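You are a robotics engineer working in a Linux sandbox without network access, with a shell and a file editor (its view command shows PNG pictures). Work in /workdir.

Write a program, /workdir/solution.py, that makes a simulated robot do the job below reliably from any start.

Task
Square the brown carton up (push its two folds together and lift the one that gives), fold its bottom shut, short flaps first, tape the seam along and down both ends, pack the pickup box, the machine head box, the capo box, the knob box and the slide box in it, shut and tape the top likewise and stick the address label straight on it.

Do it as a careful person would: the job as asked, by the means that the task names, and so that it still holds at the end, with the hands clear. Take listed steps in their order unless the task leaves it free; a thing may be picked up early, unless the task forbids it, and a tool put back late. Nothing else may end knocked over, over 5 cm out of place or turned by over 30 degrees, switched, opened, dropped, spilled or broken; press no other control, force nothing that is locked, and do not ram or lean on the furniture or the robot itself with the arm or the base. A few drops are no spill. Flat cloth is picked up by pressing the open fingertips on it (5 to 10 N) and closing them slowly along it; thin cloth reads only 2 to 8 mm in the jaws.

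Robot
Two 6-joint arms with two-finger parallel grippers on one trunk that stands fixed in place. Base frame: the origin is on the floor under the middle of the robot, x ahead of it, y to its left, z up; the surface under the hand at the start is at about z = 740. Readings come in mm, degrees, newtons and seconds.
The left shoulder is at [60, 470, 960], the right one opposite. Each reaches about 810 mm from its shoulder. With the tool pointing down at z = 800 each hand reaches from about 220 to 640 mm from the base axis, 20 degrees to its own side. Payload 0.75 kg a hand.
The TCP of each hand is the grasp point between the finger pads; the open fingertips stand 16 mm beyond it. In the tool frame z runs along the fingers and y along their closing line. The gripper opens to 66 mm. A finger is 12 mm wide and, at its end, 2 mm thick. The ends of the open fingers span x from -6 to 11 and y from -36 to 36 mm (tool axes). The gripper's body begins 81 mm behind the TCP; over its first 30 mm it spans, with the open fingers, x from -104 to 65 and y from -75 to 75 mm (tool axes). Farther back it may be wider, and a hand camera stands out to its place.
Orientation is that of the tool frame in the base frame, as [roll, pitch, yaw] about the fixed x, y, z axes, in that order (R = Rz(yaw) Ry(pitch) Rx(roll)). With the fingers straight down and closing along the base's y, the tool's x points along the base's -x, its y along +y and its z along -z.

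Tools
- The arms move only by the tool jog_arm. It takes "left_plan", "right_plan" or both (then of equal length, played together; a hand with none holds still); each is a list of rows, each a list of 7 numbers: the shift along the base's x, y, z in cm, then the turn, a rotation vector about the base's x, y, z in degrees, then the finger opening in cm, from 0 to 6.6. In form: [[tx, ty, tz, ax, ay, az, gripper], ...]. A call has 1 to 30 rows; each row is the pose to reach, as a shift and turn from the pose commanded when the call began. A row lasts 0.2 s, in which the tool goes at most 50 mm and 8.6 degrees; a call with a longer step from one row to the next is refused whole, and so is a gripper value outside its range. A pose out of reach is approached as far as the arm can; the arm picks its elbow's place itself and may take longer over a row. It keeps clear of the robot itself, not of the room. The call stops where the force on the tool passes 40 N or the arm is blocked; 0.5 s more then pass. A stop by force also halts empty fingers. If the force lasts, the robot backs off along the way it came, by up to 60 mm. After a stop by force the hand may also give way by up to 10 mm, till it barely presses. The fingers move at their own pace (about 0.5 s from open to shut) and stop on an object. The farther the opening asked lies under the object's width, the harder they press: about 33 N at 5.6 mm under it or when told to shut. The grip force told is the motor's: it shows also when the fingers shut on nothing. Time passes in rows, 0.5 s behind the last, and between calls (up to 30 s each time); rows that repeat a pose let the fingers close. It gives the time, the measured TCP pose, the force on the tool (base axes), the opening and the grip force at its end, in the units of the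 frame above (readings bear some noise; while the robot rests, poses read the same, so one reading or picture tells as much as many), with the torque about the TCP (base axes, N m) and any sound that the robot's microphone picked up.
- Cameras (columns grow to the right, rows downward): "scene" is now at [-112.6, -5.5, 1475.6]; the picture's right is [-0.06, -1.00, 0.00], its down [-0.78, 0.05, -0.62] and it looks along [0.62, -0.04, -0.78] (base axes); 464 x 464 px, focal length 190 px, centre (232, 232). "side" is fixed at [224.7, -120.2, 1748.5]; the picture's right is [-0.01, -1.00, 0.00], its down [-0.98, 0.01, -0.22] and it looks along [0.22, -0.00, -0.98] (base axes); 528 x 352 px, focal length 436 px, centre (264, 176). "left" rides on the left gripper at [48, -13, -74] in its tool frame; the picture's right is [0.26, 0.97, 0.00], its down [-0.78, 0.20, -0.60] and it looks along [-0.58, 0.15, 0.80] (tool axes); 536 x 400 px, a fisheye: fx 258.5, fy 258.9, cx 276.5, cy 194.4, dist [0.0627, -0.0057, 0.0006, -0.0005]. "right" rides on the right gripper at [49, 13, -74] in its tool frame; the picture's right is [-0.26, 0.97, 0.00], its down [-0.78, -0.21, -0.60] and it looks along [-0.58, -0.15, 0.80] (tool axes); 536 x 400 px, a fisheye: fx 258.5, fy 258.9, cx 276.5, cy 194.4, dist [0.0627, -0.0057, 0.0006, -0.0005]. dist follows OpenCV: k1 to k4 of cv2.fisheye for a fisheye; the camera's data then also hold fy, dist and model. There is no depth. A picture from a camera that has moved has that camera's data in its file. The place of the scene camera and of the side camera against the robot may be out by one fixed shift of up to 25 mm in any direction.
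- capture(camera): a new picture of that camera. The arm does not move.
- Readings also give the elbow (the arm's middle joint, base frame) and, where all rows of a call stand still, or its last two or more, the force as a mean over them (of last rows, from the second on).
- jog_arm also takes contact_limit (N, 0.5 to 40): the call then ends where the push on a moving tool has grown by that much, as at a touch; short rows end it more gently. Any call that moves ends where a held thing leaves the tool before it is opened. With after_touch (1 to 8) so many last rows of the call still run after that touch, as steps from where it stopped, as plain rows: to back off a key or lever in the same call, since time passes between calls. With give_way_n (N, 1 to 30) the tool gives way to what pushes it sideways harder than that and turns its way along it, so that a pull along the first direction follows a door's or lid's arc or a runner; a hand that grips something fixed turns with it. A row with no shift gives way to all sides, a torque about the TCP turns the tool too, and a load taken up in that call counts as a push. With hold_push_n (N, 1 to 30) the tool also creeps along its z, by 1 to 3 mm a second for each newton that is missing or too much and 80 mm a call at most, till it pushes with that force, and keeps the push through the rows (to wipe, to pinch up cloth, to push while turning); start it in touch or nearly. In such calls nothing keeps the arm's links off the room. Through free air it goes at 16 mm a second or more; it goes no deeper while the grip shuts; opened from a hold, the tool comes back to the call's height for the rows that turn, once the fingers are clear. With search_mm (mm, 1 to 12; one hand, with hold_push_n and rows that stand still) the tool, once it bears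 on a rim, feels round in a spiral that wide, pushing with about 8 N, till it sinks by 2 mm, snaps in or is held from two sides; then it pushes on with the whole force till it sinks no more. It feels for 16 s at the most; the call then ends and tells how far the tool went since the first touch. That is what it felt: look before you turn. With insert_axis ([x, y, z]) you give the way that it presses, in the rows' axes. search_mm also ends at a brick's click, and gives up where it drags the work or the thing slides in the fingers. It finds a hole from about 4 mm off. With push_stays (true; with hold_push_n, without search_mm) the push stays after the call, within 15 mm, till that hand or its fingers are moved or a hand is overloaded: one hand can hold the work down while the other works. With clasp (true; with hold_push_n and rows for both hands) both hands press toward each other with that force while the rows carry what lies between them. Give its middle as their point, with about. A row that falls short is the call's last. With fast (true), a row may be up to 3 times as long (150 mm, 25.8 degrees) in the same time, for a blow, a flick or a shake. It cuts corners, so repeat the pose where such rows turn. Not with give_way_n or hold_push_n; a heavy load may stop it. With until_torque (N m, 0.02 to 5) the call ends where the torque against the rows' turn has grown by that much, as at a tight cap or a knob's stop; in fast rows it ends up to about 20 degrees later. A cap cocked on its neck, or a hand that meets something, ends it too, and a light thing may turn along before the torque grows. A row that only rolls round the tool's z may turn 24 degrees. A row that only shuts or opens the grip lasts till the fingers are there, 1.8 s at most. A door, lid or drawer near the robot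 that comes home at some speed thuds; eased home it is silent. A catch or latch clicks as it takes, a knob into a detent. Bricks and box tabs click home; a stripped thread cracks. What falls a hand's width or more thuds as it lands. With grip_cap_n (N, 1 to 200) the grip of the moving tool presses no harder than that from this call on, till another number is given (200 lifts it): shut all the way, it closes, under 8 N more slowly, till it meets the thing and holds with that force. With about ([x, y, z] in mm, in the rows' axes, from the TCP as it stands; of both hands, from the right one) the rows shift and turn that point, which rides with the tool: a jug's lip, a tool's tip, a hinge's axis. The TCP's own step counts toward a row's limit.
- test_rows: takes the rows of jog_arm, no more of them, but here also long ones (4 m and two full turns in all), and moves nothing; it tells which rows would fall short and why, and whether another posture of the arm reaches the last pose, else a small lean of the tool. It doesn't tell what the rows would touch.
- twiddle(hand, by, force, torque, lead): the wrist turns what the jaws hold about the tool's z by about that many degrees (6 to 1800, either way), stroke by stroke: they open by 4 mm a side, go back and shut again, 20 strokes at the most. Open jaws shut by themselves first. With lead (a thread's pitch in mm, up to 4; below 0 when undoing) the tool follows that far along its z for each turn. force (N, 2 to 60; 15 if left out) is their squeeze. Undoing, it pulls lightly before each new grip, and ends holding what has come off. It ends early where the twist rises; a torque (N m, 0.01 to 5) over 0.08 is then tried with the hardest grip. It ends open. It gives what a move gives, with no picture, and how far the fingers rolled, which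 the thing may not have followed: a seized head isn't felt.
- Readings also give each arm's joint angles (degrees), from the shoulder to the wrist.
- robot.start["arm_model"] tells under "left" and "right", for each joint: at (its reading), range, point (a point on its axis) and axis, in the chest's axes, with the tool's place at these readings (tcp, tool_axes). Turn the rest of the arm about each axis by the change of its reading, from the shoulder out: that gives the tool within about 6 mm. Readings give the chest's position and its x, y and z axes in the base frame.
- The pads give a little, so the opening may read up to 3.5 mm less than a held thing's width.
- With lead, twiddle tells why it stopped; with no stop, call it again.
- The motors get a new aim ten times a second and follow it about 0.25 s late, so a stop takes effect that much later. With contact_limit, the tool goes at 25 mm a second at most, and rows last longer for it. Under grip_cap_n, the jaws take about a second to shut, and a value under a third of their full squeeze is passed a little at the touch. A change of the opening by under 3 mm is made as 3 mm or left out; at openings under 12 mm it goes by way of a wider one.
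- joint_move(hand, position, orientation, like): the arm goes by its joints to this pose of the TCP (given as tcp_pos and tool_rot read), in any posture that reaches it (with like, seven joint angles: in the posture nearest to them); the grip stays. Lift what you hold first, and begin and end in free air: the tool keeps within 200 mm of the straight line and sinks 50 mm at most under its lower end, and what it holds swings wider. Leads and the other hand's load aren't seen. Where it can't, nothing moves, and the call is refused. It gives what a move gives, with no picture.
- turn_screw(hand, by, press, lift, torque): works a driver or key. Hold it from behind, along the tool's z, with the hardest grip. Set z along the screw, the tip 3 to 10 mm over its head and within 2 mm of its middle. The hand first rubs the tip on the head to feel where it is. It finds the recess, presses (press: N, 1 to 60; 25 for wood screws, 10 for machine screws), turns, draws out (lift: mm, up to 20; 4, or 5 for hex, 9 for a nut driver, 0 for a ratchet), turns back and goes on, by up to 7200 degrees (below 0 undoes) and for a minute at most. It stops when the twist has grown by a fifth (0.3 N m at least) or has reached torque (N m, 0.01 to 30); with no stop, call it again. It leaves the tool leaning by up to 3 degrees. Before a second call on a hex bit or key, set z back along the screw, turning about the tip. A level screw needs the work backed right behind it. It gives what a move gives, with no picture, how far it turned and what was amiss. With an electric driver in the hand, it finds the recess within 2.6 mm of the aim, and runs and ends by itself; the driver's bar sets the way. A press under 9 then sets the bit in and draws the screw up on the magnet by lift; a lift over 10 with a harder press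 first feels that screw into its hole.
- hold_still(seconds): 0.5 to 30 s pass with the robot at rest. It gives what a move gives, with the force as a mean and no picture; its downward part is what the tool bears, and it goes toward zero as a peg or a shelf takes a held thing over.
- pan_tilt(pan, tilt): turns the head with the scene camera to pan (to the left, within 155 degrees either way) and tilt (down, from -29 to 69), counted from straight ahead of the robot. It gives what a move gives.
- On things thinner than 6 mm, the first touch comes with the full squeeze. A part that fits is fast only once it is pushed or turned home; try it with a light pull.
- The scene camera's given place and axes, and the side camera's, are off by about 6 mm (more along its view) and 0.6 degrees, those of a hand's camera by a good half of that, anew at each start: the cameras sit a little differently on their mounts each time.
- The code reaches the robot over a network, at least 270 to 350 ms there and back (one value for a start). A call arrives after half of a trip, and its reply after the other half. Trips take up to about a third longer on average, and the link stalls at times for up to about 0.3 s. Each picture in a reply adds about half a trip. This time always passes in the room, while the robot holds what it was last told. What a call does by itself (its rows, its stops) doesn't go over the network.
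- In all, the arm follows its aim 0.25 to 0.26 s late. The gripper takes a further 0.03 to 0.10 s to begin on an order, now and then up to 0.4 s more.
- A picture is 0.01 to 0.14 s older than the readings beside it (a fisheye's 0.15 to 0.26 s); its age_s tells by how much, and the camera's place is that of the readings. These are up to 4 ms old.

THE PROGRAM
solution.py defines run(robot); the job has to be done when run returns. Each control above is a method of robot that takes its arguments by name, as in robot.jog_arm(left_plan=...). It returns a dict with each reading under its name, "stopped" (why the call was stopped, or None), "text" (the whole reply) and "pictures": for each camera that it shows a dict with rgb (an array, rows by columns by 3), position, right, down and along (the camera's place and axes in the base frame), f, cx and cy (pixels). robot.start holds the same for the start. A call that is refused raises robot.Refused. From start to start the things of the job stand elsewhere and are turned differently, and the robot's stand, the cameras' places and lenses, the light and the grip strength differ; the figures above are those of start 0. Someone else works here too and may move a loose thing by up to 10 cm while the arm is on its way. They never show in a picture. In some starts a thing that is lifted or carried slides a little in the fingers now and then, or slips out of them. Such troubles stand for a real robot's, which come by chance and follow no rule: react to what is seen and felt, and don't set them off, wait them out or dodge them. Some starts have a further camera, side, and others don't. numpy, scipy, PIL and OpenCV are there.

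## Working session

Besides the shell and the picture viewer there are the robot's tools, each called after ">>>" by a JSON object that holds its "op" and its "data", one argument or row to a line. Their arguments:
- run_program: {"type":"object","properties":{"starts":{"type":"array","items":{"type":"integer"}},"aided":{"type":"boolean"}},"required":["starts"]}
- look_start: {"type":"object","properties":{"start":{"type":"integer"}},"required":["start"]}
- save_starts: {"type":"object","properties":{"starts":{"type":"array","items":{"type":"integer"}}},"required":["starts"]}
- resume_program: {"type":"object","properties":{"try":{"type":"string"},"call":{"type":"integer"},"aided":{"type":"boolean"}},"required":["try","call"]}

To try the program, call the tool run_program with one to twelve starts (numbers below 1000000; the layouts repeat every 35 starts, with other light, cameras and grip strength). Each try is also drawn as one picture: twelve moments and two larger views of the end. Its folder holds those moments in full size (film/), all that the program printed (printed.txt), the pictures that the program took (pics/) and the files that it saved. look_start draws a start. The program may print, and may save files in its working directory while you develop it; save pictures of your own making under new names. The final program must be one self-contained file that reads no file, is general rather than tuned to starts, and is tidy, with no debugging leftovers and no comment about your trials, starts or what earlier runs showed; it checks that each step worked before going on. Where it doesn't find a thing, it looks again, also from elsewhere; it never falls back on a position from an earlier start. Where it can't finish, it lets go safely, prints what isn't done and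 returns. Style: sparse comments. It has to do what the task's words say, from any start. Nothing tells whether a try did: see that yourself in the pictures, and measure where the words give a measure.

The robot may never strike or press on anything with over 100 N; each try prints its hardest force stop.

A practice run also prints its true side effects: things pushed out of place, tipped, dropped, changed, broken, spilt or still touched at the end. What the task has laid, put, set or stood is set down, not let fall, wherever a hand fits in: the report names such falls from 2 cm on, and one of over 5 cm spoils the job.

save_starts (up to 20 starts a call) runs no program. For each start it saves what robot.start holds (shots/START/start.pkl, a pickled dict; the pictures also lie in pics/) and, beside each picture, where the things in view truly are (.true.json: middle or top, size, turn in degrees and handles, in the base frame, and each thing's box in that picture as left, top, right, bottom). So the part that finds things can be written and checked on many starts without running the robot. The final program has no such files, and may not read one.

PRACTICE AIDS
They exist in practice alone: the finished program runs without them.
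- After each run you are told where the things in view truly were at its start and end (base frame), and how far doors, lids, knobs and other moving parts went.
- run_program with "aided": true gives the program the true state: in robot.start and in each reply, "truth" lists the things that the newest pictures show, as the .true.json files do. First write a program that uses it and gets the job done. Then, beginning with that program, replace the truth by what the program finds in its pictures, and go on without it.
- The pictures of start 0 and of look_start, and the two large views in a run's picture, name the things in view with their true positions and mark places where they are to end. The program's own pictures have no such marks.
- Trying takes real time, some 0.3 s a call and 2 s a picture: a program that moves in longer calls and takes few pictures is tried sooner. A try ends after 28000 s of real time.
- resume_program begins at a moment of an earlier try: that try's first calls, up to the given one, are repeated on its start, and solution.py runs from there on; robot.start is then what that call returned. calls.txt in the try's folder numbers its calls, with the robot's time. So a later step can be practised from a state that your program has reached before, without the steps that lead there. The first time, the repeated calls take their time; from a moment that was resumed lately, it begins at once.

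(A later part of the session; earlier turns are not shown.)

```bash
cd /workdir && awk '/===== 2/,/===== 4/' runs/118_start139/log.txt | /tmp/f 200 | head -110
```

```text
===== 2 square the carton up t 450.5 call 228
 see carton #232 269/1 [ 354.8 -212.8] -105 L skew 2(None) flaps [-0. 0. -0. -0.]([None, 0.0, None, 0.0]) err[-1.7 1.5] -0.3
begin approach left 5.3 [24] 30 [ 54.1 43.2 80.4 -135.9 -25.2 27.9]
 see carton #238 233/0 [ 354.8 -212.9] -105 L skew 2(2.0) flaps [-0. 0. -0. -0.]([0.0, None, 0.1, 0.0]) err[-1.7 1.5] -0.2
begin approach left 2.4 [24] 30 [ 54.2 43.1 80.4 -135.9 -25.2 28. ]
felt #244 l e[0. 4. 5.2] F[-3.1 -3.8 4.5] w0 | C[357, -214, 742] yaw-105 lw=2 
stop #246 l e[ 2.4 4.7 10.6] F[-4.8 -5.1 8.6] w0 | C[357, -221, 742] yaw-106 lw=2 
begin approach right 35.6 [1] 3 [ -47.5 13.2 141.7 -135.6 -61.8 26. ]
 see carton #256 193/3 [ 355. -221.6] -106 L skew 2(2.0) flaps [-0. 0. -0. -0.]([0.0, 0.0, 0.1, None]) err[-1.3 1.5] 0.1
begin approach right 45.5 [1] 3 [ -49.3 13.4 141.2 -136.6 -62.3 25.7]
TEXT 258 right hand out of reach, approached as far as the arm can: row 5 (row 5: the arm would meet the robot's body; short by 9.0 mm and 0.0 degrees)
felt #262 r e[ 0.3 1.3 25.3] F[-0.7 -0.6 2.8] w66 | C[357, -223, 742] yaw-106 lw=2 
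touch #263 l e[ 3.8 6.2 10.6] F[-1.2 -1.6 7.4] w0 r e[ 0.9 1.3 26.6] F[ 1.6 3.7 -3.8] w66 | C[357, -223, 742] yaw-106 lw=2 
lifted #265 l e[ 4. 6.3 10.6] F[-1.6 -1.8 7.3] w0 r e[ 0.5 10. 30.1] F[-0.1 -0.1 -2.9] w66 | C[357, -223, 742] yaw-106 lw=2 
swung #266 l e[-1.2 0.8 5.1] F[ 3.1 3.2 -3.1] w0 r e[-6. 9.8 28.3] F[ 2.5 -2.6 -0.1] w66 | C[357, -223, 742] yaw-106 lw=2 
 see carton #271 210/3 [ 355.2 -222.3] -106 L skew 2(2.0) flaps [-0. 0. -0. -0.]([0.0, None, 0.1, None]) err[-1.1 0.8] -0.1
begin approach right 35.2 [4] 6 [ -58. 18.8 142.6 -130.9 -67.1 108.5]
RESYNC right True [ 3. 2.3 45.7]
 see carton #279 196/0 [ 355.3 -222.2] -106 L skew 2(2.0) flaps [-0. 0. -0. -0.]([0.0, 0.0, 0.1, None]) err[-1. 0.9] -0.1
begin approach right 34.4 [4] 6 [ -58. 18.9 142.6 -130.8 -67. 108.4]
MISHAP the carton has fallen flat
 see carton #290 270/2 [ 355.4 -222.] -106 L skew 2(None) flaps [-0. 0. -0. -0.]([None, 0.0, None, 0.0]) err[-0.9 1.1] -0.1
begin approach left 4.1 [24] 30 [ 54.3 44.8 77.1 -137.8 -26.8 29.7]
 see carton #295 236/1 [ 355.2 -222.1] -106 L skew 2(2.0) flaps [-0. 0. -0. -0.]([0.0, None, 0.1, 0.0]) err[-1.1 1.1] 0.0
begin approach left 2.7 [24] 30 [ 54.4 44.8 77.2 -137.8 -26.6 29.9]
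felt #299 l e[3.4 1.4 5.3] F[-7.3 -7.5 9. ] w0 | C[357, -223, 742] yaw-106 lw=2 
stop #301 l e[3.5 1.8 7. ] F[-5.2 -4.3 6.7] w0 | C[355, -231, 742] yaw-106 lw=2 
begin approach right 48.8 [1] 3 [ -49.5 13.4 141.2 -136.7 -62.3 25.7]
 see carton #311 187/5 [ 353.3 -231.6] -106 L skew 2(2.0) flaps [-0. 0. -0. -0.]([0.0, 0.0, 0.1, None]) err[-1. 1.6] 0.3
begin approach right inf None 3 None
WHY gun handle-12 gun handle-13 gun handle-15
MISHAP the right arm can't work at [ 267. -538. 837.]
 see carton #321 258/4 [ 353.3 -231.5] -106 L skew 2(None) flaps [-0. 0. -0. -0.]([None, 0.0, None, 0.0]) err[-1. 1.6] 0.2
begin drag right 1.8 [0] 72 [ 30. 3.2 133.4 1.6 34.2 -0.7]
drag1 #326 r e[-0.7 -0.8 2.8] F[ 3.9 -4. 18.8] w40 | C[355, -233, 742] yaw-106 lw=2 
drag2 #327 r e[0.3 2.9 3.2] F[ 7.4 -0.6 13.5] w40 | C[358, -203, 742] yaw-106 lw=2 
 see carton #333 275/3 [ 355.8 -202.4] -106 L skew 2(None) flaps [-0. 0. -0. -0.]([None, 0.0, None, 0.0]) err[-1.5 1.7] 0.2
begin approach left 6.5 [24] 30 [ 53.1 42.1 82.5 -133.3 -25.4 24.1]
 see carton #338 237/0 [ 355.6 -202.4] -106 L skew 2(2.0) flaps [-0. 0. -0. -0.]([0.0, None, 0.1, 0.0]) err[-1.7 1.7] 0.3
begin approach left 4.4 [24] 30 [ 53.2 42. 82.6 -133.4 -25.3 24.2]
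felt #341 l e[2.1 0.7 5.1] F[-7.8 -6.6 9.4] w0 | C[358, -204, 742] yaw-106 lw=2 
stop #343 l e[2. 3. 7.] F[-4.2 -3.6 7.4] w0 | C[358, -211, 742] yaw-106 lw=2 
begin approach right 42.7 [1] 3 [ -46.1 12.1 143.8 -133.9 -60.5 25.7]
 see carton #352 190/1 [ 356.1 -211.] -107 L skew 2(2.0) flaps [-0. 0. -0. -0.]([0.0, 0.0, 0.1, None]) err[-0.9 1.8] 0.4
begin approach right 54.3 [1] 3 [ -48.2 12.2 143.7 -134.8 -60.9 25.4]
STOP out of reach ["right hand out of reach, approached as far as the arm can: row 4 (row 4: the arm would meet the robot's body; short by 12.0 mm and 0.0 degrees)"]
MISHAP out of reach
 see carton #364 269/2 [ 356.2 -211.2] -107 L skew 2(None) flaps [-0. 0. -0. -0.]([None, 0.0, None, 0.0]) err[-0.9 1.7] 0.4
begin approach left 8.2 [24] 30 [ 53.3 43.7 79.3 -135.2 -26.9 25.9]
 see carton #372 232/1 [ 355.9 -211.1] -106 L skew 2(2.0) flaps [-0. 0. -0. -0.]([0.0, None, 0.1, 0.0]) err[-1.2 1.7] 0.5
begin approach left 5.9 [24] 30 [ 53.4 43.6 79.5 -135.2 -26.7 26. ]
felt #378 l e[-0.2 2.7 5. ] F[-7.9 -8.5 9.9] w0 | C[358, -213, 742] yaw-107 lw=2 
stop #380 l e[0.8 1.9 5. ] F[-8. -8.2 11. ] w0 | C[355, -218, 742] yaw-105 lw=2 
begin approach right 56.0 [1] 3 [ -48.2 12.2 143.5 -134.9 -61. 25.4]
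 see carton #390 195/2 [ 352. -217.5] -105 L skew 2(2.0) flaps [-0. 0. -0. -0.]([0.0, 0.0, 0.1, None]) err[-1.5 0.9] -0.2
begin approach right 39.9 [1] 3 [ -48.6 13.4 141.3 -136.6 -62.3 25.7]
STOP out of reach ["right hand out of reach, approached as far as the arm can: row 5 (row 5: the arm would meet the robot's body; short by 10.0 mm and 0.0 degrees)"]
MISHAP out of reach
 see carton #402 266/3 [ 352.2 -217.4] -105 L skew 2(None) flaps [-0. 0. -0. -0.]([None, 0.0, None, 0.0]) err[-1.3 1. ] -0.2
begin approach left 3.9 [24] 30 [ 54.8 43.5 79.8 -136.9 -25. 29.5]
 see carton #408 230/1 [ 351.8 -217.4] -105 L skew 2(2.0) flaps [-0. 0. -0. -0.]([0.0, None, 0.1, 0.0]) err[-1.7 1. ] -0.1
begin approach left 4.5 [14] 30 [ 53.8 45.2 76.3 -138.7 -26.8 31. ]
felt #414 l e[ 2.9 -1. 5.4] F[-8.5 -8.4 10.1] w0 | C[354, -219, 742] yaw-105 lw=2 
stop #416 l e[3.8 1.6 7.2] F[-5.4 -3.2 6.9] w0 | C[353, -227, 742] yaw-106 lw=2 
begin approach right 42.2 [1] 3 [ -48.4 13.4 141.1 -136.6 -62.3 25.8]
 see carton #423 187/5 [ 351.6 -227.5] -106 L skew 2(2.0) flaps [-0. 0. -0. -0.]([0.0, 0.0, 0.1, None]) err[-1.7 0.6] 0.1
begin approach right 56.1 [1] 3 [ -50.8 13.6 140.8 -137.8 -62.9 25.4]
STOP out of reach ["right hand out of reach, approached as far as the arm can: row 1 (row 1: the arm would meet the robot's body; short by 17.0 mm and 0.0 degrees)"]
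STOP out of reach ["right hand out of reach, approached as far as the arm can: row 2 (row 2: the arm would meet the robot's body; short by 7.0 mm and 0.0 degrees)"]
MISHAP out of reach
 see carton #437 260/2 [ 351.7 -227.6] -106 L skew 2(None) flaps [-0. 0. -0. -0.]([None, 0.0, None, 0.0]) err[-1.6 1.5] 0.0
begin approach left 4.5 [24] 30 [ 55.1 45.2 76.3 -138.9 -26.6 31.5]
 see carton #444 220/1 [ 351.5 -227.7] -106 L skew 2(2.0) flaps [-0. 0. -0. -0.]([0.0, None, 0.1, 0.0]) err[-1.8 1.4] 0.1
begin approach left 4.1 [14] 30 [ 54.2 47.1 72.5 -140.6 -28.5 32.9]
felt #450 l e[0.7 2.8 5.1] F[-6.3 -5.7 9.3] w0 | C[354, -229, 742] yaw-106 lw=2 
stop #452 l e[0.3 4.8 5.1] F[-8.4 -7.4 11.5] w0 | C[352, -234, 742] yaw-106 lw=2 
begin approach right 60.3 [1] 3 [ -50.8 13.7 140.7 -137.8 -62.9 25.4]
 see carton #461 185/5 [ 349.4 -233.6] -106 L skew 2(2.0) flaps [-0. 0. -0. -0.]([0.0, -0.0, 0.1, None]) err[-0.9 1.5] 0.4
begin approach right 69.5 [1] 3 [ -51.7 14.2 139.6 -138.9 -63.7 25.4]
STOP out of reach ["right hand out of reach, approached as far as the arm can: row 4 (row 4: the arm would meet the robot's body; short by 13.0 mm and 0.0 degrees)"]
MISHAP out of reach
 see carton #473 253/5 [ 349.6 -233.3] -106 L skew 2(None) flaps [-0. 0. -0. -0.]([None, -0.0, None, 0.0]) err[-0.7 1.8] 0.4
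begin approach left 5.0 [24] 30 [ 55.8 45.7 75.4 -140.3 -26.4 33.6]
 see carton #478 224/3 [ 349.4 -233.5] -106 L skew 2(2.0) flaps [-0. 0. -0. -0.]([0.0, None, 0.1, 0.0]) err[-0.9 1.6] 0.5
begin approach left 4.7 [14] 30 [ 54.9 47.6 71.6 -141.9 -28.3 35. ]
felt #484 l e[1.4 0.3 5.1] F[-6.9 -7. 9.2] w0 | C[351, -235, 742] yaw-106 lw=2 
stop #486 l e[1.8 1.9 5.1] F[-5.5 -5.1 6.3] w0 | C[346, -241, 742] yaw-105 lw=2 
begin approach right 73.5 [1] 3 [ -51.6 14.2 139.6 -138.9 -63.7 25.4]
 see carton #495 177/6 [ 342.1 -240.2] -104 L skew 2(2.0) flaps [-0. 0. -0. -0.]([0.0, -0.0, 0.1, None]) err[-1.6 0.4] -0.2
begin approach right inf None 3 None
WHY gun handle-14 gun handle-15
MISHAP the right arm can't work at [ 264. -549. 837.]
 see carton #505 237/5 [ 342.3 -239.8] -104 L skew 2(None) flaps [-0. 0. -0. -0.]([None, -0.0, None, 0.0]) err[-1.4 0.9] -0.2
begin drag right 1.8 [0] 72 [ 29.3 1.4 136. 1.7 33.5 -1.2]
drag1 #510 r e[-0.9 -0.7 3.2] F[ 4.3 -4.6 21.7] w40 | C[344, -241, 742] yaw-104 lw=2 
drag2 #511 r e[1.5 2.7 3.3] F[ 9.5 -2.9 14.9] w40 | C[358, -204, 742] yaw-105 lw=2 
 see carton #517 272/1 [ 354.6 -203.1] -105 L skew 2(None) flaps [-0. 0. -0. -0.]([0.0, -0.0, None, 0.0]) err[-0.9 1.3] 0.4
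begin approach left 4.4 [24] 30 [ 53.8 41.5 83.6 -133.7 -23.9 25.8]
 see carton #524 238/1 [ 354.4 -203.1] -104 L skew 2(2.0) flaps [-0. 0. -0. -0.]([0.0, None, 0.1, 0.0]) err[-1.1 1.3] 0.5
begin approach left 3.0 [24] 30 [ 53.9 41.5 83.8 -133.7 -23.7 25.9]
felt #530 l e[0.6 4.3 5.2] F[-1.7 -1.5 3.7] w0 | C[356, -205, 742] yaw-105 lw=2 
stop #532 l e[2.8 4.5 7. ] F[-3.6 -4.9 9.3] w0 | C[356, -213, 742] yaw-105 lw=2 
begin approach right 27.9 [1] 3 [ -45.3 12.9 142.1 -134.5 -61.2 26.3]
 see carton #540 196/1 [ 354.7 -212.9] -105 L skew 2(2.0) flaps [-0. 0. -0. -0.]([0.0, -0.0, 0.1, None]) err[-1.8 0.5] -0.3
begin approach right 33.7 [1] 3 [ -47.5 13.1 141.7 -135.6 -61.8 26. ]
felt #546 r e[-0.5 -0.4 6.3] F[ 2.5 -4.6 15.8] w66 | C[357, -214, 742] yaw-105 lw=2 
touch #547 l e[0.3 9.7 6.6] F[-7.7 -2.8 9.9] w0 r e[5.7 4.1 5.3] F[14.3 1.5 1.9] w66 | C[361, -212, 742] yaw-105 lw=2 
lifted #549 l e[-0. 10.1 5. ] F[-1.6 0.6 5.7] w0 r e[0.3 0.2 4.2] F[ 0.4 -0.4 -3.3] w66 | C[369, -213, 742] yaw-103.4 lw=2.8 
swung #550 l e[-0.1 5.1 4.2] F[ 2.7 2.3 -2.1] w0 r e[ 0.8 -0.1 3.6] F[ 2.5 -3.4 -0.1] w66 | C[369, -213, 742] yaw-103.4.3 lw=2.8 
 see carton #555 218/1 [ 367.2 -211.6] -103 L skew 3(2.8) flaps [-0. 0. -0. -0.]([0.0, -0.0, 0.1, None]) err[-1.7 1.3] 0.3
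```

```bash
cd /workdir && sed -n 274,552p dev/job.py
```

```text
    # -- making room

    def site(self, name, spots, sweep, tasks):
        """Claim the best of some places for a stage of the work. The places come as (cost, pose);
        sweep(pose) gives the points that the carton passes, tasks(pose) what the arms are to do."""
        ignore = ("table", "carton", *BOXES)
        gaps, best = self.room.gauge(ignore + ("stand",)), (np.inf, None, None)
        for cost, spot in sorted(spots, key=lambda pair: pair[0]):
            if cost >= best[0]:
                break
            shapes = [dots(sweep(spot))]
            gap = gaps(shapes[0]).min()
            cost += max(0, 30 - gap) + 5 * max(0, 14 - gap)
            for arm, plans in tasks(spot):
                if cost < best[0]:
                    more, _, path = self.rig.choose(arm, plans, ignore)
                    cost += more
                    shapes += [np.vstack([arm.balls(q) for q in path])] if path else []
            best = min(best, (cost, spot, shapes), key=lambda b: b[0])
        if best[1] is None:
            raise Trouble("there is no room to work on the carton")
        log('site', name, round(best[0]), best[1].p, round(best[1].yaw), round(gaps(best[2][0]).min()))
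        ring = np.array([Rz(a) @ EX for a in range(0, 360, 30)])
        low = [balls[balls[:, 2] - balls[:, 3] < TABLE + 52] for balls in best[2]]
        self.claims[name] = np.any([patch((balls[:, None, :3] + ring * (balls[:, None, 3:] + 20)).reshape(-1, 3))
                                    for balls in low if len(balls)], axis=0)
        return best[1]

    def lay_out(self):
        """Choose where the carton is to stand, to lie on its side and to be opened."""
        left, right, now = self.left, self.right, self.carton.frame

        def standing(spot):
            low, high = spot + EZ * UPRIGHT, spot + EZ * BOTTOM_UP
            yield from ((left, short_flap_plans(rim)) for rim in (low, high))
            yield from ((left, near_flap_plans(low, -18)), (left, span_plans(low)), (left, steady_plans(low)))
            yield from ((right, far_flap_plans(low, -18)), (right, wedge_plans(low)))
            yield from ((arm, spread_plans(arm, low, 0)) for arm in (left, right))
        self.work = self.site("standing", around(WORK, (0, -12), (0, -15, -30), (0, -5)),
                              lambda spot: Carton(spot + EZ * UPRIGHT, True, 90, (0, 0, -30, -30), True).sweep([spot, spot]), standing)

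        shut = Carton(self.work + EZ * BOTTOM_UP, True, 90, [90] * 4)
        upright, turning = self.work + EZ * UPRIGHT, lambda spot: (shut.frame - EZ * BALANCE, spot @ ON_SIDE, 90)
        self.lying = self.site(
            "lying", around(place(452, -170, TABLE, -66), (0, -15, -30), (0, -15, -30, -45, -60), (0, 7, 14)),
            lambda spot: np.vstack([shut.sweep(clasp_way(*turning(spot))),
                                    Carton(spot, floored=True).sweep(swing_way(Carton(spot, floored=True), upright))]),
            lambda spot: [(arm, clasp_plans(arm, *turning(spot))) for arm in (left, right)]
            + [(right, swing_plans(Carton(spot, floored=True), upright))])

        corners = cuboid((408, 264, 0))[0] + EX * WIDE
        moved = lambda spot: np.linalg.norm(spot @ corners - now @ corners, axis=1).mean()
        spots = [place(x, y, TABLE, yaw) for x in range(350, 451, 20) for y in range(-310, 21, 15)
                 for yaw in {np.clip(now.yaw, -100, -76), -104, -96, -88, -76}]
        self.flat = self.site(
            "flat", [(0, now)] + [(4 + moved(spot) / 12, spot) for spot in spots],
            lambda spot: np.vstack([self.carton.sweep([now, spot], spot is not now),
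                                    Carton(spot).sweep(swing_way(Carton(spot), shut.frame))]),
            lambda spot: [(left, stop_plans(spot)), (right, prise_plans(spot, 44)), (left, crease_plans(spot)),
                          (right, swing_plans(Carton(spot, skew=86), shut.frame))]
            + [(left, drag_plans(left, now.toward(spot, 0.5), spot, (-70, -108)))] * int(now.gap(spot)[1] > 5))

    def make_room(self):
        self.eyes.look_at_carton()
        self.lay_out()
        self.clear()

        def step(attempt):
            now = self.find_carton().frame
            gap, twist = now.gap(self.flat)
            if gap < 12 + 3 * attempt and twist < 5 + attempt:
                return True
            self.drag(now, self.flat, twist > 4 + attempt)
        self.retry(step, 7, "the flat carton doesn't slide")

    def drag(self, start, goal, turning):
        rig, ignore = self.rig, ("table", "carton")
        goal = start.toward(goal, min(1, 35 / max(start.gap(goal)[1], 1)))
        plans = {self.left: drag_plans(self.left, start, goal, (-70, -108)), self.right: drag_plans(self.right, start, goal, (190, 150))}
        if not turning or any(rig.choose(arm, plans[arm], ignore)[1] is None for arm in plans):
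            middle = V(WIDE, 0, 0)
            goal = start + (goal @ middle - start @ middle)
            plans = {self.right: drag_plans(self.right, start, goal, [WIDE])}
        legs = {arm: rig.begin(arm, plans[arm], 40, ignore) for arm in plans}
        rig.move({arm: legs[arm][0] for arm in legs}, step=15)
        deeper = self.feel({arm: legs[arm][0][-1] for arm in legs}, 11)
        note(self, 'drag1', *legs)
        rig.move({arm: [pose + deeper[arm] for pose in legs[arm][1]] for arm in legs}, step=8)
        note(self, 'drag2', *legs)
        rig.move({arm: legs[arm][2] for arm in legs}, step=12)
        self.eyes.expect(frame=goal, skew=2)

    # -- squaring up

    def square(self):
        def step(attempt):
            skew = self.find_carton().skew
            if skew > 75:
                return True
            if 5 < skew < 20:
                # Half open, it would tip up whole, so it is pressed flat again.
                self.drag(self.carton.frame, self.flat, False)
            stop = self.set_stop()
            if skew < 20:
                self.prise(stop, attempt)
            self.crease(stop)
        self.retry(step, 12, "the carton doesn't square up")

    def approach(self, arm, plans, grip):
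        """Go to the start of some plans, look at the carton from there and correct the start."""
        self.rig.begin(arm, plans(self.carton), grip, ("table", "carton"))
        self.rig.settle(arm)
        return self.rig.begin(arm, plans(self.eyes.look_at_carton()), grip, ("table", "carton"))

    def skim(self, arm, near, down, ahead, height):
        """Fingers that are pressed along the table jam, so they feel for it and then go at a height over it."""
        self.rig.move({arm: near}, step=12)
        self.rig.settle(arm)
        self.rig.move({arm: down}, step=4)
        clear = EZ * (np.clip(arm.now.p[2] - down.p[2], 0, 11) + height)
        note(self, 'felt', arm)
        self.rig.move({arm: [down + clear, ahead + clear]}, step=4)

    def set_stop(self):
        near, (down, ahead), (upright,), leave = self.approach(self.left, lambda tube: stop_plans(tube.frame), 0)
        ahead = ahead if self.carton.skew < 20 else upright
        self.skim(self.left, near[1], down, ahead, 3)
        self.rig.move({self.left: ahead}, step=4)
        note(self, 'stop', self.left)
        return upright, leave

    def prise(self, stop, attempt):
        rig, left, right = self.rig, self.left, self.right
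        near, touch, lift, swing, leave = self.approach(right, lambda tube: prise_plans(tube.frame, 44 + 4 * (attempt % 4)), 66)
        # The next time, the fingers go higher if they jam now, and lower if they miss the fold.
        height, self.skimming = self.skimming, min(self.skimming + 1.5, 1)
        self.skim(right, near[1], *touch, height)
        self.skimming = max(height - 2, -4.5)
        note(self, 'touch', left, right)
        rig.move({right: lift}, step=4)
        note(self, 'lifted', left, right)
        if (right.now.p - right.aim.p) @ self.carton.frame.R[:, 0] > 30:
            rig.move({right: lift[::-1] + [near[1]]}, step=10)
            raise Mishap("the fold doesn't lift")
        self.together({left: [stop[0]], right: swing}, step=8)
        note(self, 'swung', left, right)
        self.eyes.expect(skew=30)
        rig.move({right: leave + [leave[-1] + EZ * 40]}, step=10)
        if self.eyes.look_at_carton().skew > 5:
            self.skimming = height

    def crease(self, stop):
        rig, left, right = self.rig, self.left, self.right
        near, cradle, (firm,), leave = self.approach(right, lambda tube: cradle_plans(tube.frame, tube.skew), 45)
        if self.carton.skew < 18:
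            raise Mishap("the carton has fallen flat")
        rig.move({right: near[1]}, step=12)
        rig.settle(right)
        rig.move({right: cradle}, step=6)
        note(self, 'arc', left, right)
        self.bear_on(right, firm, 19)
        note(self, 'cradled', left, right)
        rig.move({left: stop[1]}, step=10)
        self.eyes.expect(skew=90)
        near, fold, back = self.approach(left, lambda tube: crease_plans(tube.frame), 0)
        if abs(self.carton.skew - 90) < 12:
            self.bear_on(right, firm + self.carton.frame.R[:, 0] * np.clip(2.5 * (self.carton.skew - 91), -10, 10), 27)
            note(self, 'firm', right)
            with suppress(Mishap):
                rig.move({left: near + fold}, step=8)
            note(self, 'creased', left, right)
            # From wherever it has got to, the hand goes back the way it came, or it would hook the tube.
            rig.move({left: [pose for pose in back if pose.gap(back[-1])[0] <= left.aim.gap(back[-1])[0]]}, step=12)
            self.eyes.expect(skew=85, flaps=(48, 0, 0, 0))
        rig.move({right: leave}, step=5)

    # -- turning it

    def swings(self, carton, goal):
        """Plans to carry the carton by a flap that keep it clear of what stands near, if there are any."""
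        gaps = self.room.gauge(("table", "stand", "carton"))

        def cost(swerve):
            gap = gaps(dots(carton.sweep(swing_way(carton, goal, swerve), 2))).min()
            return np.linalg.norm(swerve) / 6 + 2 * max(0, 20 - gap)
        swerves = sorted(map(np.array, product((0, -30), (0, -35, -70, 35), (0, 20))), key=cost)
        for limit, swerve in product((40, np.inf), swerves):
            plans = swing_plans(carton, goal, swerve)
            if self.rig.choose(self.right, plans, ("carton",), lenient=True)[0] < limit:
                log('swerve', swerve, round(cost(swerve)))
                return plans
        return None

    def swing(self, carton, goal):
        """Carry the carton by a flap till it is as a goal has it. False where the arm can't."""
        rig, arm, plans = self.rig, self.right, self.swings(carton, goal.rim)
        if not plans:
            return False
        back, (pinch,), carry, (down,), leave = rig.begin(arm, plans, 34, ("carton",))
        rig.settle(arm)
        rig.move({arm: pinch}, step=10)
        if not 0.5 < rig.fingers(arm, 0) < 7 and not DRY:
            rig.fingers(arm, 34)
            rig.move({arm: back})
            raise Mishap("the flap isn't gripped")
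        arm.bear(0.1)
        try:
            rig.move({arm: carry}, step=10, swing=4)
            note(self, 'upended', arm)
            rig.move({arm: down - EZ * 2}, step=4)
        finally:
            arm.bear()
            rig.fingers(arm, 34)
            self.eyes.expect(**vars(goal))
        rig.move({arm: leave}, step=12)
        return True

    def upend(self):
        def step(_):
            carton = self.find_carton()
            if carton.standing:
                self.claims.pop("lying" if carton.floored else "flat", None)
                return True
            rim = self.work + EZ * (UPRIGHT if carton.floored else BOTTOM_UP)
            if not self.swing(carton, carton.but(frame=rim, standing=True)):
                raise Awkward("the right arm can't stand the carton up from there")
        self.retry(step, 6, "the carton isn't stood on end")

    def clasp(self, start, end, quarter=0):
        rig = self.rig
        legs = {arm: rig.begin(arm, clasp_plans(arm, start, end, quarter), 0, ("carton",)) for arm in rig.arms}
        rig.move({arm: legs[arm][0][1] for arm in legs})
        rig.settle(*rig.arms)
        rig.move({arm: legs[arm][1] for arm in legs}, step=3)
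        note(self, 'clasp0', *rig.arms)
        # Fingertips that press too hard lodge in the card, so the squeeze is set by how far the arms give.
        inward = {arm: start.R[:, 0] * arm.side for arm in legs}
        more = (13 - sum((arm.aim.p - arm.now.p) @ inward[arm] for arm in legs)) / 2
        squeeze = {arm: Pose(arm.aim.R.T @ inward[arm] * more) for arm in legs}
        for k, size in ((1, 3), (2, 10), (3, 4)):
            rig.move({arm: [pose @ squeeze[arm] for pose in legs[arm][k]] for arm in legs}, step=size, swing=4)
            note(self, f'clasp{k}', *rig.arms)
        rig.move({arm: arm.now for arm in legs}, step=4)
        note(self, 'eased', *rig.arms)
        rig.move({arm: [pose + (arm.aim.p - legs[arm][3][0].p) for pose in legs[arm][4]] for arm in legs}, step=8)
        note(self, 'let go', *rig.arms)

    def find_carton(self):
        """Look at the carton, and set it back if it has got away from where the hands can work on it."""
        for _ in range(3):
            self.eyes.stand_back()
            views = self.eyes.see()
            carton = self.eyes.look_at_carton(views)
            if self.claims:
                self.clear(views)
            goal = self.work + EZ * (carton.frame.p[2] - TABLE) if carton.standing else self.lying if carton.floored else self.flat
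            slack = (8, 3) if self.awkward else (30, 9) if carton.standing else (np.inf, np.inf)
            self.awkward = False
            if np.all(np.less(carton.frame.gap(goal), slack)):
                break
            limp = not carton.floored and carton.flaps[:2].min() < 70
            if carton.skew < 65 and not carton.standing:
                self.drag(carton.frame, goal, carton.frame.gap(goal)[1] > 4)
            elif not (limp and self.swing(carton, carton.but(frame=goal))):
                middle = EZ * (-45 if carton.standing else WIDE)
                self.clasp(carton.frame + middle, goal + middle)
                self.eyes.expect(frame=goal)
        return carton

    def turn_on_side(self):
        def step(_):
            carton = self.find_carton()
            if not carton.standing:
                return True
            self.clasp(carton.frame - EZ * BALANCE, self.lying @ ON_SIDE, 90)
            self.eyes.expect(frame=self.lying, standing=False, flaps=(0, 0, 0, 0), floored=True)
        self.retry(step, 6, "the carton isn't turned over")

    # -- flaps
```

```bash
cd /workdir && sed -n 186,303p dev/core.py; grep -n "def prise_plans" -A22 dev/plans.py; grep -n "def stop_plans" -A14 dev/plans.py; grep "^site" runs/118_start139/log.txt; for r in runs/1[01]*_start*; do [ -f $r/log.txt ] && awk -v r=$r '/^begin/{b=$0} /would meet/{print r, substr(b,1,95), substr($0,index($0,"short by"),18)}' $r/log.txt; done | tr -s ' ' | cut -c6-150 | tail -40
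```

```text
class Room(dict):
    """What the arms must keep off: named blocks, and points that fill all else that stands on the table."""

    def __init__(self):
        super().__init__(table=(Pose((500, 0, TABLE - 100)), (1400, 3000, 200)),
                         stand=(Pose((-130, 0, 730)), (600, 1400, 200)), mast=(Pose((-130, 0, 1200)), (120, 120, 800)))
        self.clutter = cKDTree(np.zeros((1, 3)))

    def gauge(self, ignore=()):
        gaps = gauge([block for name, block in self.items() if not name.startswith(ignore)])
        return lambda balls: np.minimum(gaps(balls), self.clutter.query(balls[:, :3], distance_upper_bound=100)[0] - balls[:, 3])


class Arm:
    def __init__(self, name, start):
        self.name = name
        self.side = 1.0 if name == "left" else -1.0
        self.shoulder = V(60, 470 * self.side, 960)
        self.offset, self.shift = np.zeros(6), np.zeros(3)
        self.way, self.trim = np.zeros(6), np.zeros(6)
        self.astray = False
        self.bear()
        self.read(start)
        self.grip = 0.0 if start[name + '_grip_force'] > 5 else min(self.width, 66.0)
        self.q = self.q_now
        self.sent = self.fk(self.q + self.lead(self.q, self.way))

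    def read(self, reply):
        self.q_now = np.array(reply[self.name + "_joint angles"], float)[[0, 1, 3, 4, 5, 6]]
        self.raw = Pose(reply[self.name + "_tcp_pos"],
                        Rotation.from_euler("xyz", reply[self.name + "_tool_rot"], degrees=True).as_matrix())
        self.force = np.array(reply[self.name + "_contact_force"], float)
        self.moment = np.array(reply[self.name + "_moment"], float)
        self.width = reply[self.name + "_gripper_width"]

    def bear(self, load=0.0, cargo=np.zeros((0, 4))):
        """What the hand carries: its mass in kg, and its shape as balls in the tool's frame."""
        self.load, self.cargo = load, cargo

    @property
    def now(self):
        return self.true(self.q_now) @ self.fk(self.q_now).inv() @ self.raw

    @property
    def aim(self):
        return self.true(self.q)

    def true(self, q):
        return self.fk(q + self.offset) + self.shift

    def chain(self, q):
        s = -self.side
        A = Rz(s * q[0])
        elbow = self.shoulder + A @ Ry(q[1] + CRANK) @ EZ * UPPER
        B = A @ Ry(q[1] + q[2] - 90)
        wrist = elbow + B[:, 0] * FORE
        C = B @ Rx(s * q[3])
        D = C @ Ry(q[4]) @ Rx(s * q[5])
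        spin = np.array([s * EZ, A[:, 1], A[:, 1], s * B[:, 0], C[:, 1], s * D[:, 0]])
        return Pose(wrist + D[:, 0] * HAND, D @ Ry(90)), elbow, wrist, spin

    def fk(self, q):
        return self.chain(q)[0]

    def balls(self, q):
        """The arm as balls: rows of x, y, z, radius."""
        tool, elbow, wrist, _ = self.chain(q + self.offset)
        t, hand = np.arange(1, 7)[:, None] / 6, np.vstack([HAND_BALLS, self.cargo])
        points = np.vstack([self.shoulder + (elbow - self.shoulder) * t, elbow + (wrist - elbow) * t,
                            tool @ hand[:, :3]])
        return np.column_stack([points + self.shift, np.r_[[48] * 6, [40] * 6, hand[:, 3]]])

    def elbow_room(self, balls):
        """How far the hand keeps off the arm's own foot and upper arm."""
        out = np.linalg.norm(balls[10:, :2] - self.shoulder[:2], axis=1) + np.maximum(balls[10:, 2] - 1020, 0) / 2
        return min((out - balls[10:, 3]).min() - 108, clearance(balls[12:], balls[:4]) + 20)

    def postures(self, pose):
        raw = pose - self.shift
        s = -self.side
        d = raw.p - raw.R[:, 2] * HAND - self.shoulder
        r, D = np.hypot(d[0], d[1]), np.linalg.norm(d)
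        if D > UPPER + FORE - 1 or r < 60:
            return []
        a = np.degrees(np.arctan2(r, d[2]) - np.arccos((UPPER ** 2 + D * D - FORE ** 2) / (2 * UPPER * D)))
        f = np.degrees(np.arctan2(UPPER * cosd(a) - d[2], r - UPPER * sind(a)))
        M = (Rz(heading(d)) @ Ry(f)).T @ raw.R @ Ry(-90)
        found = []
        for k in (1, -1):
            q = V(s * heading(d), a - CRANK, f + 90 - a + CRANK,
                  s * np.degrees(np.arctan2(k * M[1, 0], -k * M[2, 0])),
                  k * np.degrees(np.arccos(np.clip(M[0, 0], -1, 1))),
                  s * np.degrees(np.arctan2(k * M[0, 1], k * M[0, 2]))) - self.offset
            if np.all(q >= Q_LOW) and np.all(q <= Q_HIGH):
                found.append(q)
        return found

    def ik(self, pose, near):
        return min(self.postures(pose), key=lambda q: np.abs(q - near).max(), default=None)

    def lead(self, q, way):
        """What to add to the joint angles so that the soft, sticky joints come to rest at q."""
        tool, elbow, wrist, spin = self.chain(q)
        pivots = np.array([self.shoulder, self.shoulder, elbow, wrist, wrist, wrist])
        lever = lambda p: np.cross(spin, p - pivots)[:, 2] / 1000
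        moment = (1 + self.load) * lever(tool.p) + 3.65 * lever(wrist) - 0.038 * np.cross(spin, tool.R[:, 0])[:, 2]
        moment[1] += 1.56 * lever(elbow)[1]
        sag = -moment * SAG
        return self.trim - sag + way * (STICTION + 0.56 * np.abs(sag))

    def follow(self, poses, start=None):
        """Joint angles along poses, or None where the arm can't follow them in one posture."""
        q, path = self.q if start is None else start, []
        for pose in poses:
            nxt = self.ik(pose, q)
            if nxt is None or np.abs(nxt - q).max() > 45:
                return None
            path.append(nxt)
24:def prise_plans(flat, squeeze):
25-    """Open fingers push the right fold in and lift it. They come upright as it rises, or the whole tube would tip up."""
26-    def plan(slant):
27-        at = lambda x, z, lean=slant: resting(V(x, 0, z), pointing(180, lean), 66)
28-        end = LONG + 2 * WIDE
29-        arc = lambda skew, more, under, lean=slant: at(LONG + 2 * WIDE * cosd(skew) - more, 2 * WIDE * sind(skew) - under, lean)
30-        return [[at(end + 16, 70), at(end + 16, 14)], [at(end + 16, -4), at(end - 18, -4)],
31-                [at(end - squeeze + 8, 12), at(end - squeeze, 26), arc(18, squeeze, 6), arc(30, squeeze - 14, 9, 40), arc(42, 17, 13, 29)],
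32-                [arc(56, 12, 15, 20), arc(70, 9, 15, 14), arc(90, 8, 15, 14)], [arc(60, 0, 12, 20), arc(40, -10, 8, 29), arc(30, -40, 2, 35)]]
33-    return inside(flat, [plan(slant) for slant in (49, 45, 53)])
34-
35-
36-def cradle_plans(tube, skew):
37-    """Open fingers take the upper right edge, bring it upright and bear down on it."""
38-    def plan(head, roll):
39-        def at(angle, deep, down=0.0):
40-            R = pointing(180 + head, min(55, 90 - angle / 2), roll)
41-            return tip(V(LONG + 163 * cosd(angle), 0, CARD + 163 * sind(angle) - down) + R[:, 2] * deep, R)
42-        arc = [at(angle, 24, max(0, angle - 50) * 0.15) for angle in np.linspace(min(skew + 8, 88), 90, 5)]
43-        return [[at(skew, -30) + EZ * 50, at(skew, -25)], [at(skew, 15), *arc], [arc[-1] + V(6, 0, -12)],
44-                [arc[-1] + V(x, 0, z) for x, z in ((12, 1), (24, 13), (66, 44))]]
45-    return inside(tube, [plan(head, roll) for head in (0, 8, -8) for roll in (90, -90)])
46-
14:def stop_plans(flat):
15-    """Shut fingers stand on the table against the carton's left fold."""
16-    def plan(y, lean, head, roll):
17-        at = lambda s, z, lean: resting(V(s - LONG, y, z), pointing(head, lean, roll), 0)
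18-        return [[at(-16, 70, lean), at(-16, 14, lean)], [at(-16, -6, lean), at(7, -6, lean)], [at(4, -5, 41)],
19-                [at(-25, 15, 38), at(-25, 75, 38)]]
20-    return inside(flat, [plan(y, lean, head, roll) for y, lean in ((-8, 32), (-8, 41), (-22, 41))
21-                         for head in (0, 12, 24, -12, -24) for roll in (90, -90)])
22-
23-
24-def prise_plans(flat, squeeze):
25-    """Open fingers push the right fold in and lift it. They come upright as it rises, or the whole tube would tip up."""
26-    def plan(slant):
27-        at = lambda x, z, lean=slant: resting(V(x, 0, z), pointing(180, lean), 66)
28-        end = LONG + 2 * WIDE
site standing 19 [ 378. -182.  740.] -52 86
site lying 30 [ 437. -200.  740.] -66 84
site flat 67 [ 350. -205.  740.] -104 29
106_start13 begin fold_long left 0.0 [0] 12 [ 89.7 39.1 69.5 -42.1 36.9 56.3] short by 5.0 mm an
106_start14 begin fold_long left 0.1 [0] 12 [ 90.4 41.3 64.5 -39.1 43.5 59.1] short by 5.0 mm an
107_start47 begin fold_long left 0.0 [0] 12 [ 90.1 39.9 66.9 -42.5 38.4 61.5] short by 6.0 mm an
111_start117 begin fold_long left 1.8 [0] 12 [ 91.2 45. 57.6 -42.1 44.5 62.4] short by 8.0 mm an
115_start124 begin set_down left 7.8 [0] 1 [ 68.6 36.4 79.8 -16.1 59.1 -104.4] short by 5.0 mm an
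115_start130 begin swing right 60.2 [0] 16 [ 87.1 38.5 110.5 -94.8 86.9 -119.1] short by 6.0 mm an
118_start132 begin set_down left 6.5 [0] 1 [ 77.6 36.5 88.9 130.7 -55.7 -75.1] short by 4.0 mm an
118_start132 begin set_down left 6.5 [0] 1 [ 77.6 36.5 88.9 130.7 -55.7 -75.1] short by 4.0 mm an
118_start135 begin set_down left 0.9 [0] 1 [64.6 37. 76.5 2.7 65.4 67.5] short by 13.0 mm a
118_start135 begin set_down left 0.9 [0] 1 [64.6 37. 76.5 2.7 65.4 67.5] short by 13.0 mm a
118_start136 begin clasp right 1.0 [0] 30 [ 3.1 34.5 96.4 46.2 78. -47.6] short by 5.0 mm an
118_start137 begin approach left 1.3 [3] 9 [ 76.2 12.5 134.9 -115.7 42.7 145.9] short by 8.0 mm an
118_start137 begin approach left 1.3 [3] 9 [ 76.2 12.5 134.9 -115.7 42.7 145.9] short by 8.0 mm an
118_start139 begin approach right 45.5 [1] 3 [ -49.3 13.4 141.2 -136.6 -62.3 25.7] short by 9.0 mm an
118_start139 begin approach right 54.3 [1] 3 [ -48.2 12.2 143.7 -134.8 -60.9 25.4] short by 12.0 mm a
118_start139 begin approach right 39.9 [1] 3 [ -48.6 13.4 141.3 -136.6 -62.3 25.7] short by 10.0 mm a
118_start139 begin approach right 56.1 [1] 3 [ -50.8 13.6 140.8 -137.8 -62.9 25.4] short by 17.0 mm a
118_start139 begin approach right 56.1 [1] 3 [ -50.8 13.6 140.8 -137.8 -62.9 25.4] short by 7.0 mm an
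118_start139 begin approach right 69.5 [1] 3 [ -51.7 14.2 139.6 -138.9 -63.7 25.4] short by 13.0 mm a
118_start139 begin set_down left 6.6 [0] 1 [ 67.3 37.9 78. -14.9 59.9 -105.4] short by 3.0 mm an
```

```bash
cd /workdir && for s in 138 142; do echo "== $s"; grep -E -B7 -A2 "^STOP.*force" runs/118_start$s/log.txt | /tmp/f 170 | grep -v "^TEXT" | head -44; done
```

```text
== 138
stop #338 l e[-0.8 2. 3.7] F[-5.7 -6.8 10. ] w0 | C[431, 19, 742] yaw-102 lw=2 
begin approach right 21.2 [1] 3 [ 8.5 15.9 136.6 82.1 41.9 -140. ]
 see carton #343 218/3 [431. 20.4] -102 L skew 2(2.0) flaps [-0. 0. 0. -0.]([0.0, 0.0, 0.1, None]) err[0.9 1.6] -0.2
begin approach right 21.3 [1] 3 [ 8. 15.7 137. 82. 42. -140.3]
felt #346 r e[1.1 0.2 6.2] F[ 15.8 -11.2 25.8] w66 | C[431, 19, 742] yaw-102 lw=2 
STOP stopped in row 8 (right hand): the force on the tool passed its limit at 40 N (the readings are from after the stop); the commanded pose is now the measured one []
MISHAP stopped in row 8 (right hand): the force on the tool passed its limit at 40 N (the readings are from after the stop); the commanded pose is now the measured one
--
begin approach left 0.0 [0] 30 [ 25.4 35. 91. -139.6 -52.7 -17.7]
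felt #371 l e[-0.3 2.1 3.3] F[-3.7 -9. 9.2] w0 | C[431, 19, 742] yaw-102 lw=2 
stop #373 l e[1.4 4.7 5.7] F[-4.2 -5.1 8. ] w0 | C[432, 15, 742] yaw-103 lw=2 
begin approach right 21.8 [1] 3 [ 8.1 15.7 137. 82.1 42. -140.3]
 see carton #378 225/0 [431.8 15.6] -103 L skew 2(2.0) flaps [-0. 0. 0. -0.]([0.0, -0.0, 0.1, None]) err[-0.1 1.5] 0.1
begin approach right 21.6 [1] 3 [ 7.4 15.2 138. 82.7 41.9 -141.1]
felt #381 r e[ 0.2 -0.1 6.2] F[ 14. -10.5 23.5] w66 | C[432, 13, 742] yaw-103 lw=2 
STOP stopped in row 10 (right hand): the force on the tool passed its limit at 40 N (the readings are from after the stop); the commanded pose is now the measured one []
MISHAP stopped in row 10 (right hand): the force on the tool passed its limit at 40 N (the readings are from after the stop); the commanded pose is now the measured one
--
begin approach left 0.0 [0] 30 [ 25.8 36.3 88.5 -140.2 -54. -17.3]
felt #403 l e[0.3 0.9 3.6] F[ -4.4 -11.1 9.3] w0 | C[433, 13, 742] yaw-103 lw=2 
stop #405 l e[-0.1 2.9 3.4] F[-5. -5. 6.2] w0 | C[431, 10, 742] yaw-103 lw=2 
begin approach right 21.9 [1] 3 [ 7.5 15. 138.5 83.2 41.7 -141.4]
 see carton #410 218/0 [431.5 11.9] -103 L skew 2(2.0) flaps [-0. 0. 0. -0.]([0.0, -0.0, 0.1, None]) err[0.6 1.8] -0.0
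begin approach right 22.3 [1] 3 [ 6.7 15. 138.4 82.3 42.1 -141.4]
felt #413 r e[0.3 0.5 6.1] F[ 13.6 -10.3 25. ] w66 | C[431, 10, 742] yaw-103 lw=2 
STOP stopped in row 11 (right hand): the force on the tool passed its limit at 40 N (the readings are from after the stop); the commanded pose is now the measured one []
MISHAP stopped in row 11 (right hand): the force on the tool passed its limit at 40 N (the readings are from after the stop); the commanded pose is now the measured one
--
begin approach left 0.0 [0] 30 [ 26.2 36.1 88.7 -140.1 -53.5 -16.8]
felt #435 l e[1.9 0.6 3.7] F[ -5.1 -11. 10.2] w0 | C[431, 10, 742] yaw-103 lw=2 
stop #437 l e[2. 2.7 5.9] F[-3.3 -5.5 8.3] w0 | C[432, 5, 742] yaw-104 lw=2 
begin approach right 22.9 [1] 3 [ 6.7 15. 138.4 82.3 42.2 -141.4]
 see carton #443 224/3 [432.2 6.4] -104 L skew 2(2.0) flaps [-0. 0. 0. -0.]([0.0, -0.0, 0.1, None]) err[0.5 2. ] 0.2
begin approach right 21.4 [1] 3 [ 5.9 14.4 139.6 83. 42. -142.3]
felt #446 r e[0.5 0.7 6.2] F[18.2 -8.7 27.9] w66 | C[432, 4, 742] yaw-104 lw=2 
STOP stopped in row 11 (right hand): the force on the tool passed its limit at 40 N (the readings are from after the stop); the commanded pose is now the measured one []
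MISHAP stopped in row 11 (right hand): the force on the tool passed its limit at 40 N (the readings are from after the stop); the commanded pose is now the measured one
== 142
stop #331 l e[1. 2.4 3.9] F[-3.4 -5.1 7.3] w0 | C[425, 2, 742] yaw-104 lw=2 
begin approach right 70.2 [1] 3 [ 6.1 14. 139.5 82.8 43.2 -141.6]
 see carton #337 230/1 [431.6 -0.7] -104 L skew 2(2.0) flaps [-0. 0. 0. -0.]([0.0, 0.0, 0.1, None]) err[ 6.9 -2.1] -0.0
begin approach right 77.1 [1] 3 [ 4.7 13.7 140.1 82.2 43.6 -142.1]
felt #342 r e[ 0.6 -0.1 5. ] F[16. -9.9 26.5] w66 | C[425, 1, 742] yaw-104 lw=2 
STOP stopped in row 9 (right hand): the force on the tool passed its limit at 41 N (the readings are from after the stop); the commanded pose is now the measured one []
MISHAP stopped in row 9 (right hand): the force on the tool passed its limit at 41 N (the readings are from after the stop); the commanded pose is now the measured one
--
begin approach left 2.4 [24] 30 [ 25.8 26.7 112.3 -111.6 -32. -20.1]
felt #404 l e[0.8 1.5 4.1] F[-4.4 -9.4 11.1] w0 | C[423, 24, 742] yaw-102 lw=2 
stop #406 l e[1.4 4.3 4.3] F[-5.5 -9.6 11. ] w0 | C[422, 18, 742] yaw-101 lw=2 
begin approach right 39.9 [1] 3 [ 8.5 15.3 136.9 82. 43. -139.6]
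 see carton #414 232/3 [427.9 15.8] -101 L skew 2(2.0) flaps [-0. 0. 0. -0.]([0.0, 0.0, 0.1, None]) err[ 6.7 -1.8] -0.5
begin approach right 53.2 [1] 3 [ 6.9 15.5 136.5 80. 44.1 -139.6]
felt #417 r e[0.9 0.7 4.9] F[ 14.5 -10.3 26. ] w66 | C[421, 18, 742] yaw-101 lw=2 
STOP stopped in row 9 (right hand): the force on the tool passed its limit at 40 N (the readings are from after the stop); the commanded pose is now the measured one []
MISHAP stopped in row 9 (right hand): the force on the tool passed its limit at 40 N (the readings are from after the stop); the commanded pose is now the measured one
--
begin approach left 1.7 [14] 30 [ 26.5 28.2 109.3 -113.2 -31.8 -17.1]
felt #440 l e[1.1 0.2 4. ] F[ -4.3 -10.3 10.6] w0 | C[421, 17, 742] yaw-101 lw=2 
stop #442 l e[0.1 2.5 3.8] F[-6.2 -9.2 8.5] w0 | C[422, 12, 742] yaw-102 lw=2 
begin approach right 53.6 [1] 3 [ 6.9 15.5 136.5 80.1 44.1 -139.6]
 see carton #448 221/2 [427.7 10.1] -102 L skew 2(2.0) flaps [-0. 0. 0. -0.]([0.0, 0.0, 0.1, None]) err[ 6.7 -1.7] 0.2
begin approach right 63.2 [1] 3 [ 5.9 15.2 137.1 79.8 44.4 -140.1]
felt #454 r e[-0. 0.2 5. ] F[13.5 -7.9 23. ] w66 | C[421, 12, 742] yaw-102 lw=2 
STOP stopped in row 11 (right hand): the force on the tool passed its limit at 40 N (the readings are from after the stop); the commanded pose is now the measured one []
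MISHAP stopped in row 11 (right hand): the force on the tool passed its limit at 40 N (the readings are from after the stop); the commanded pose is now the measured one
```

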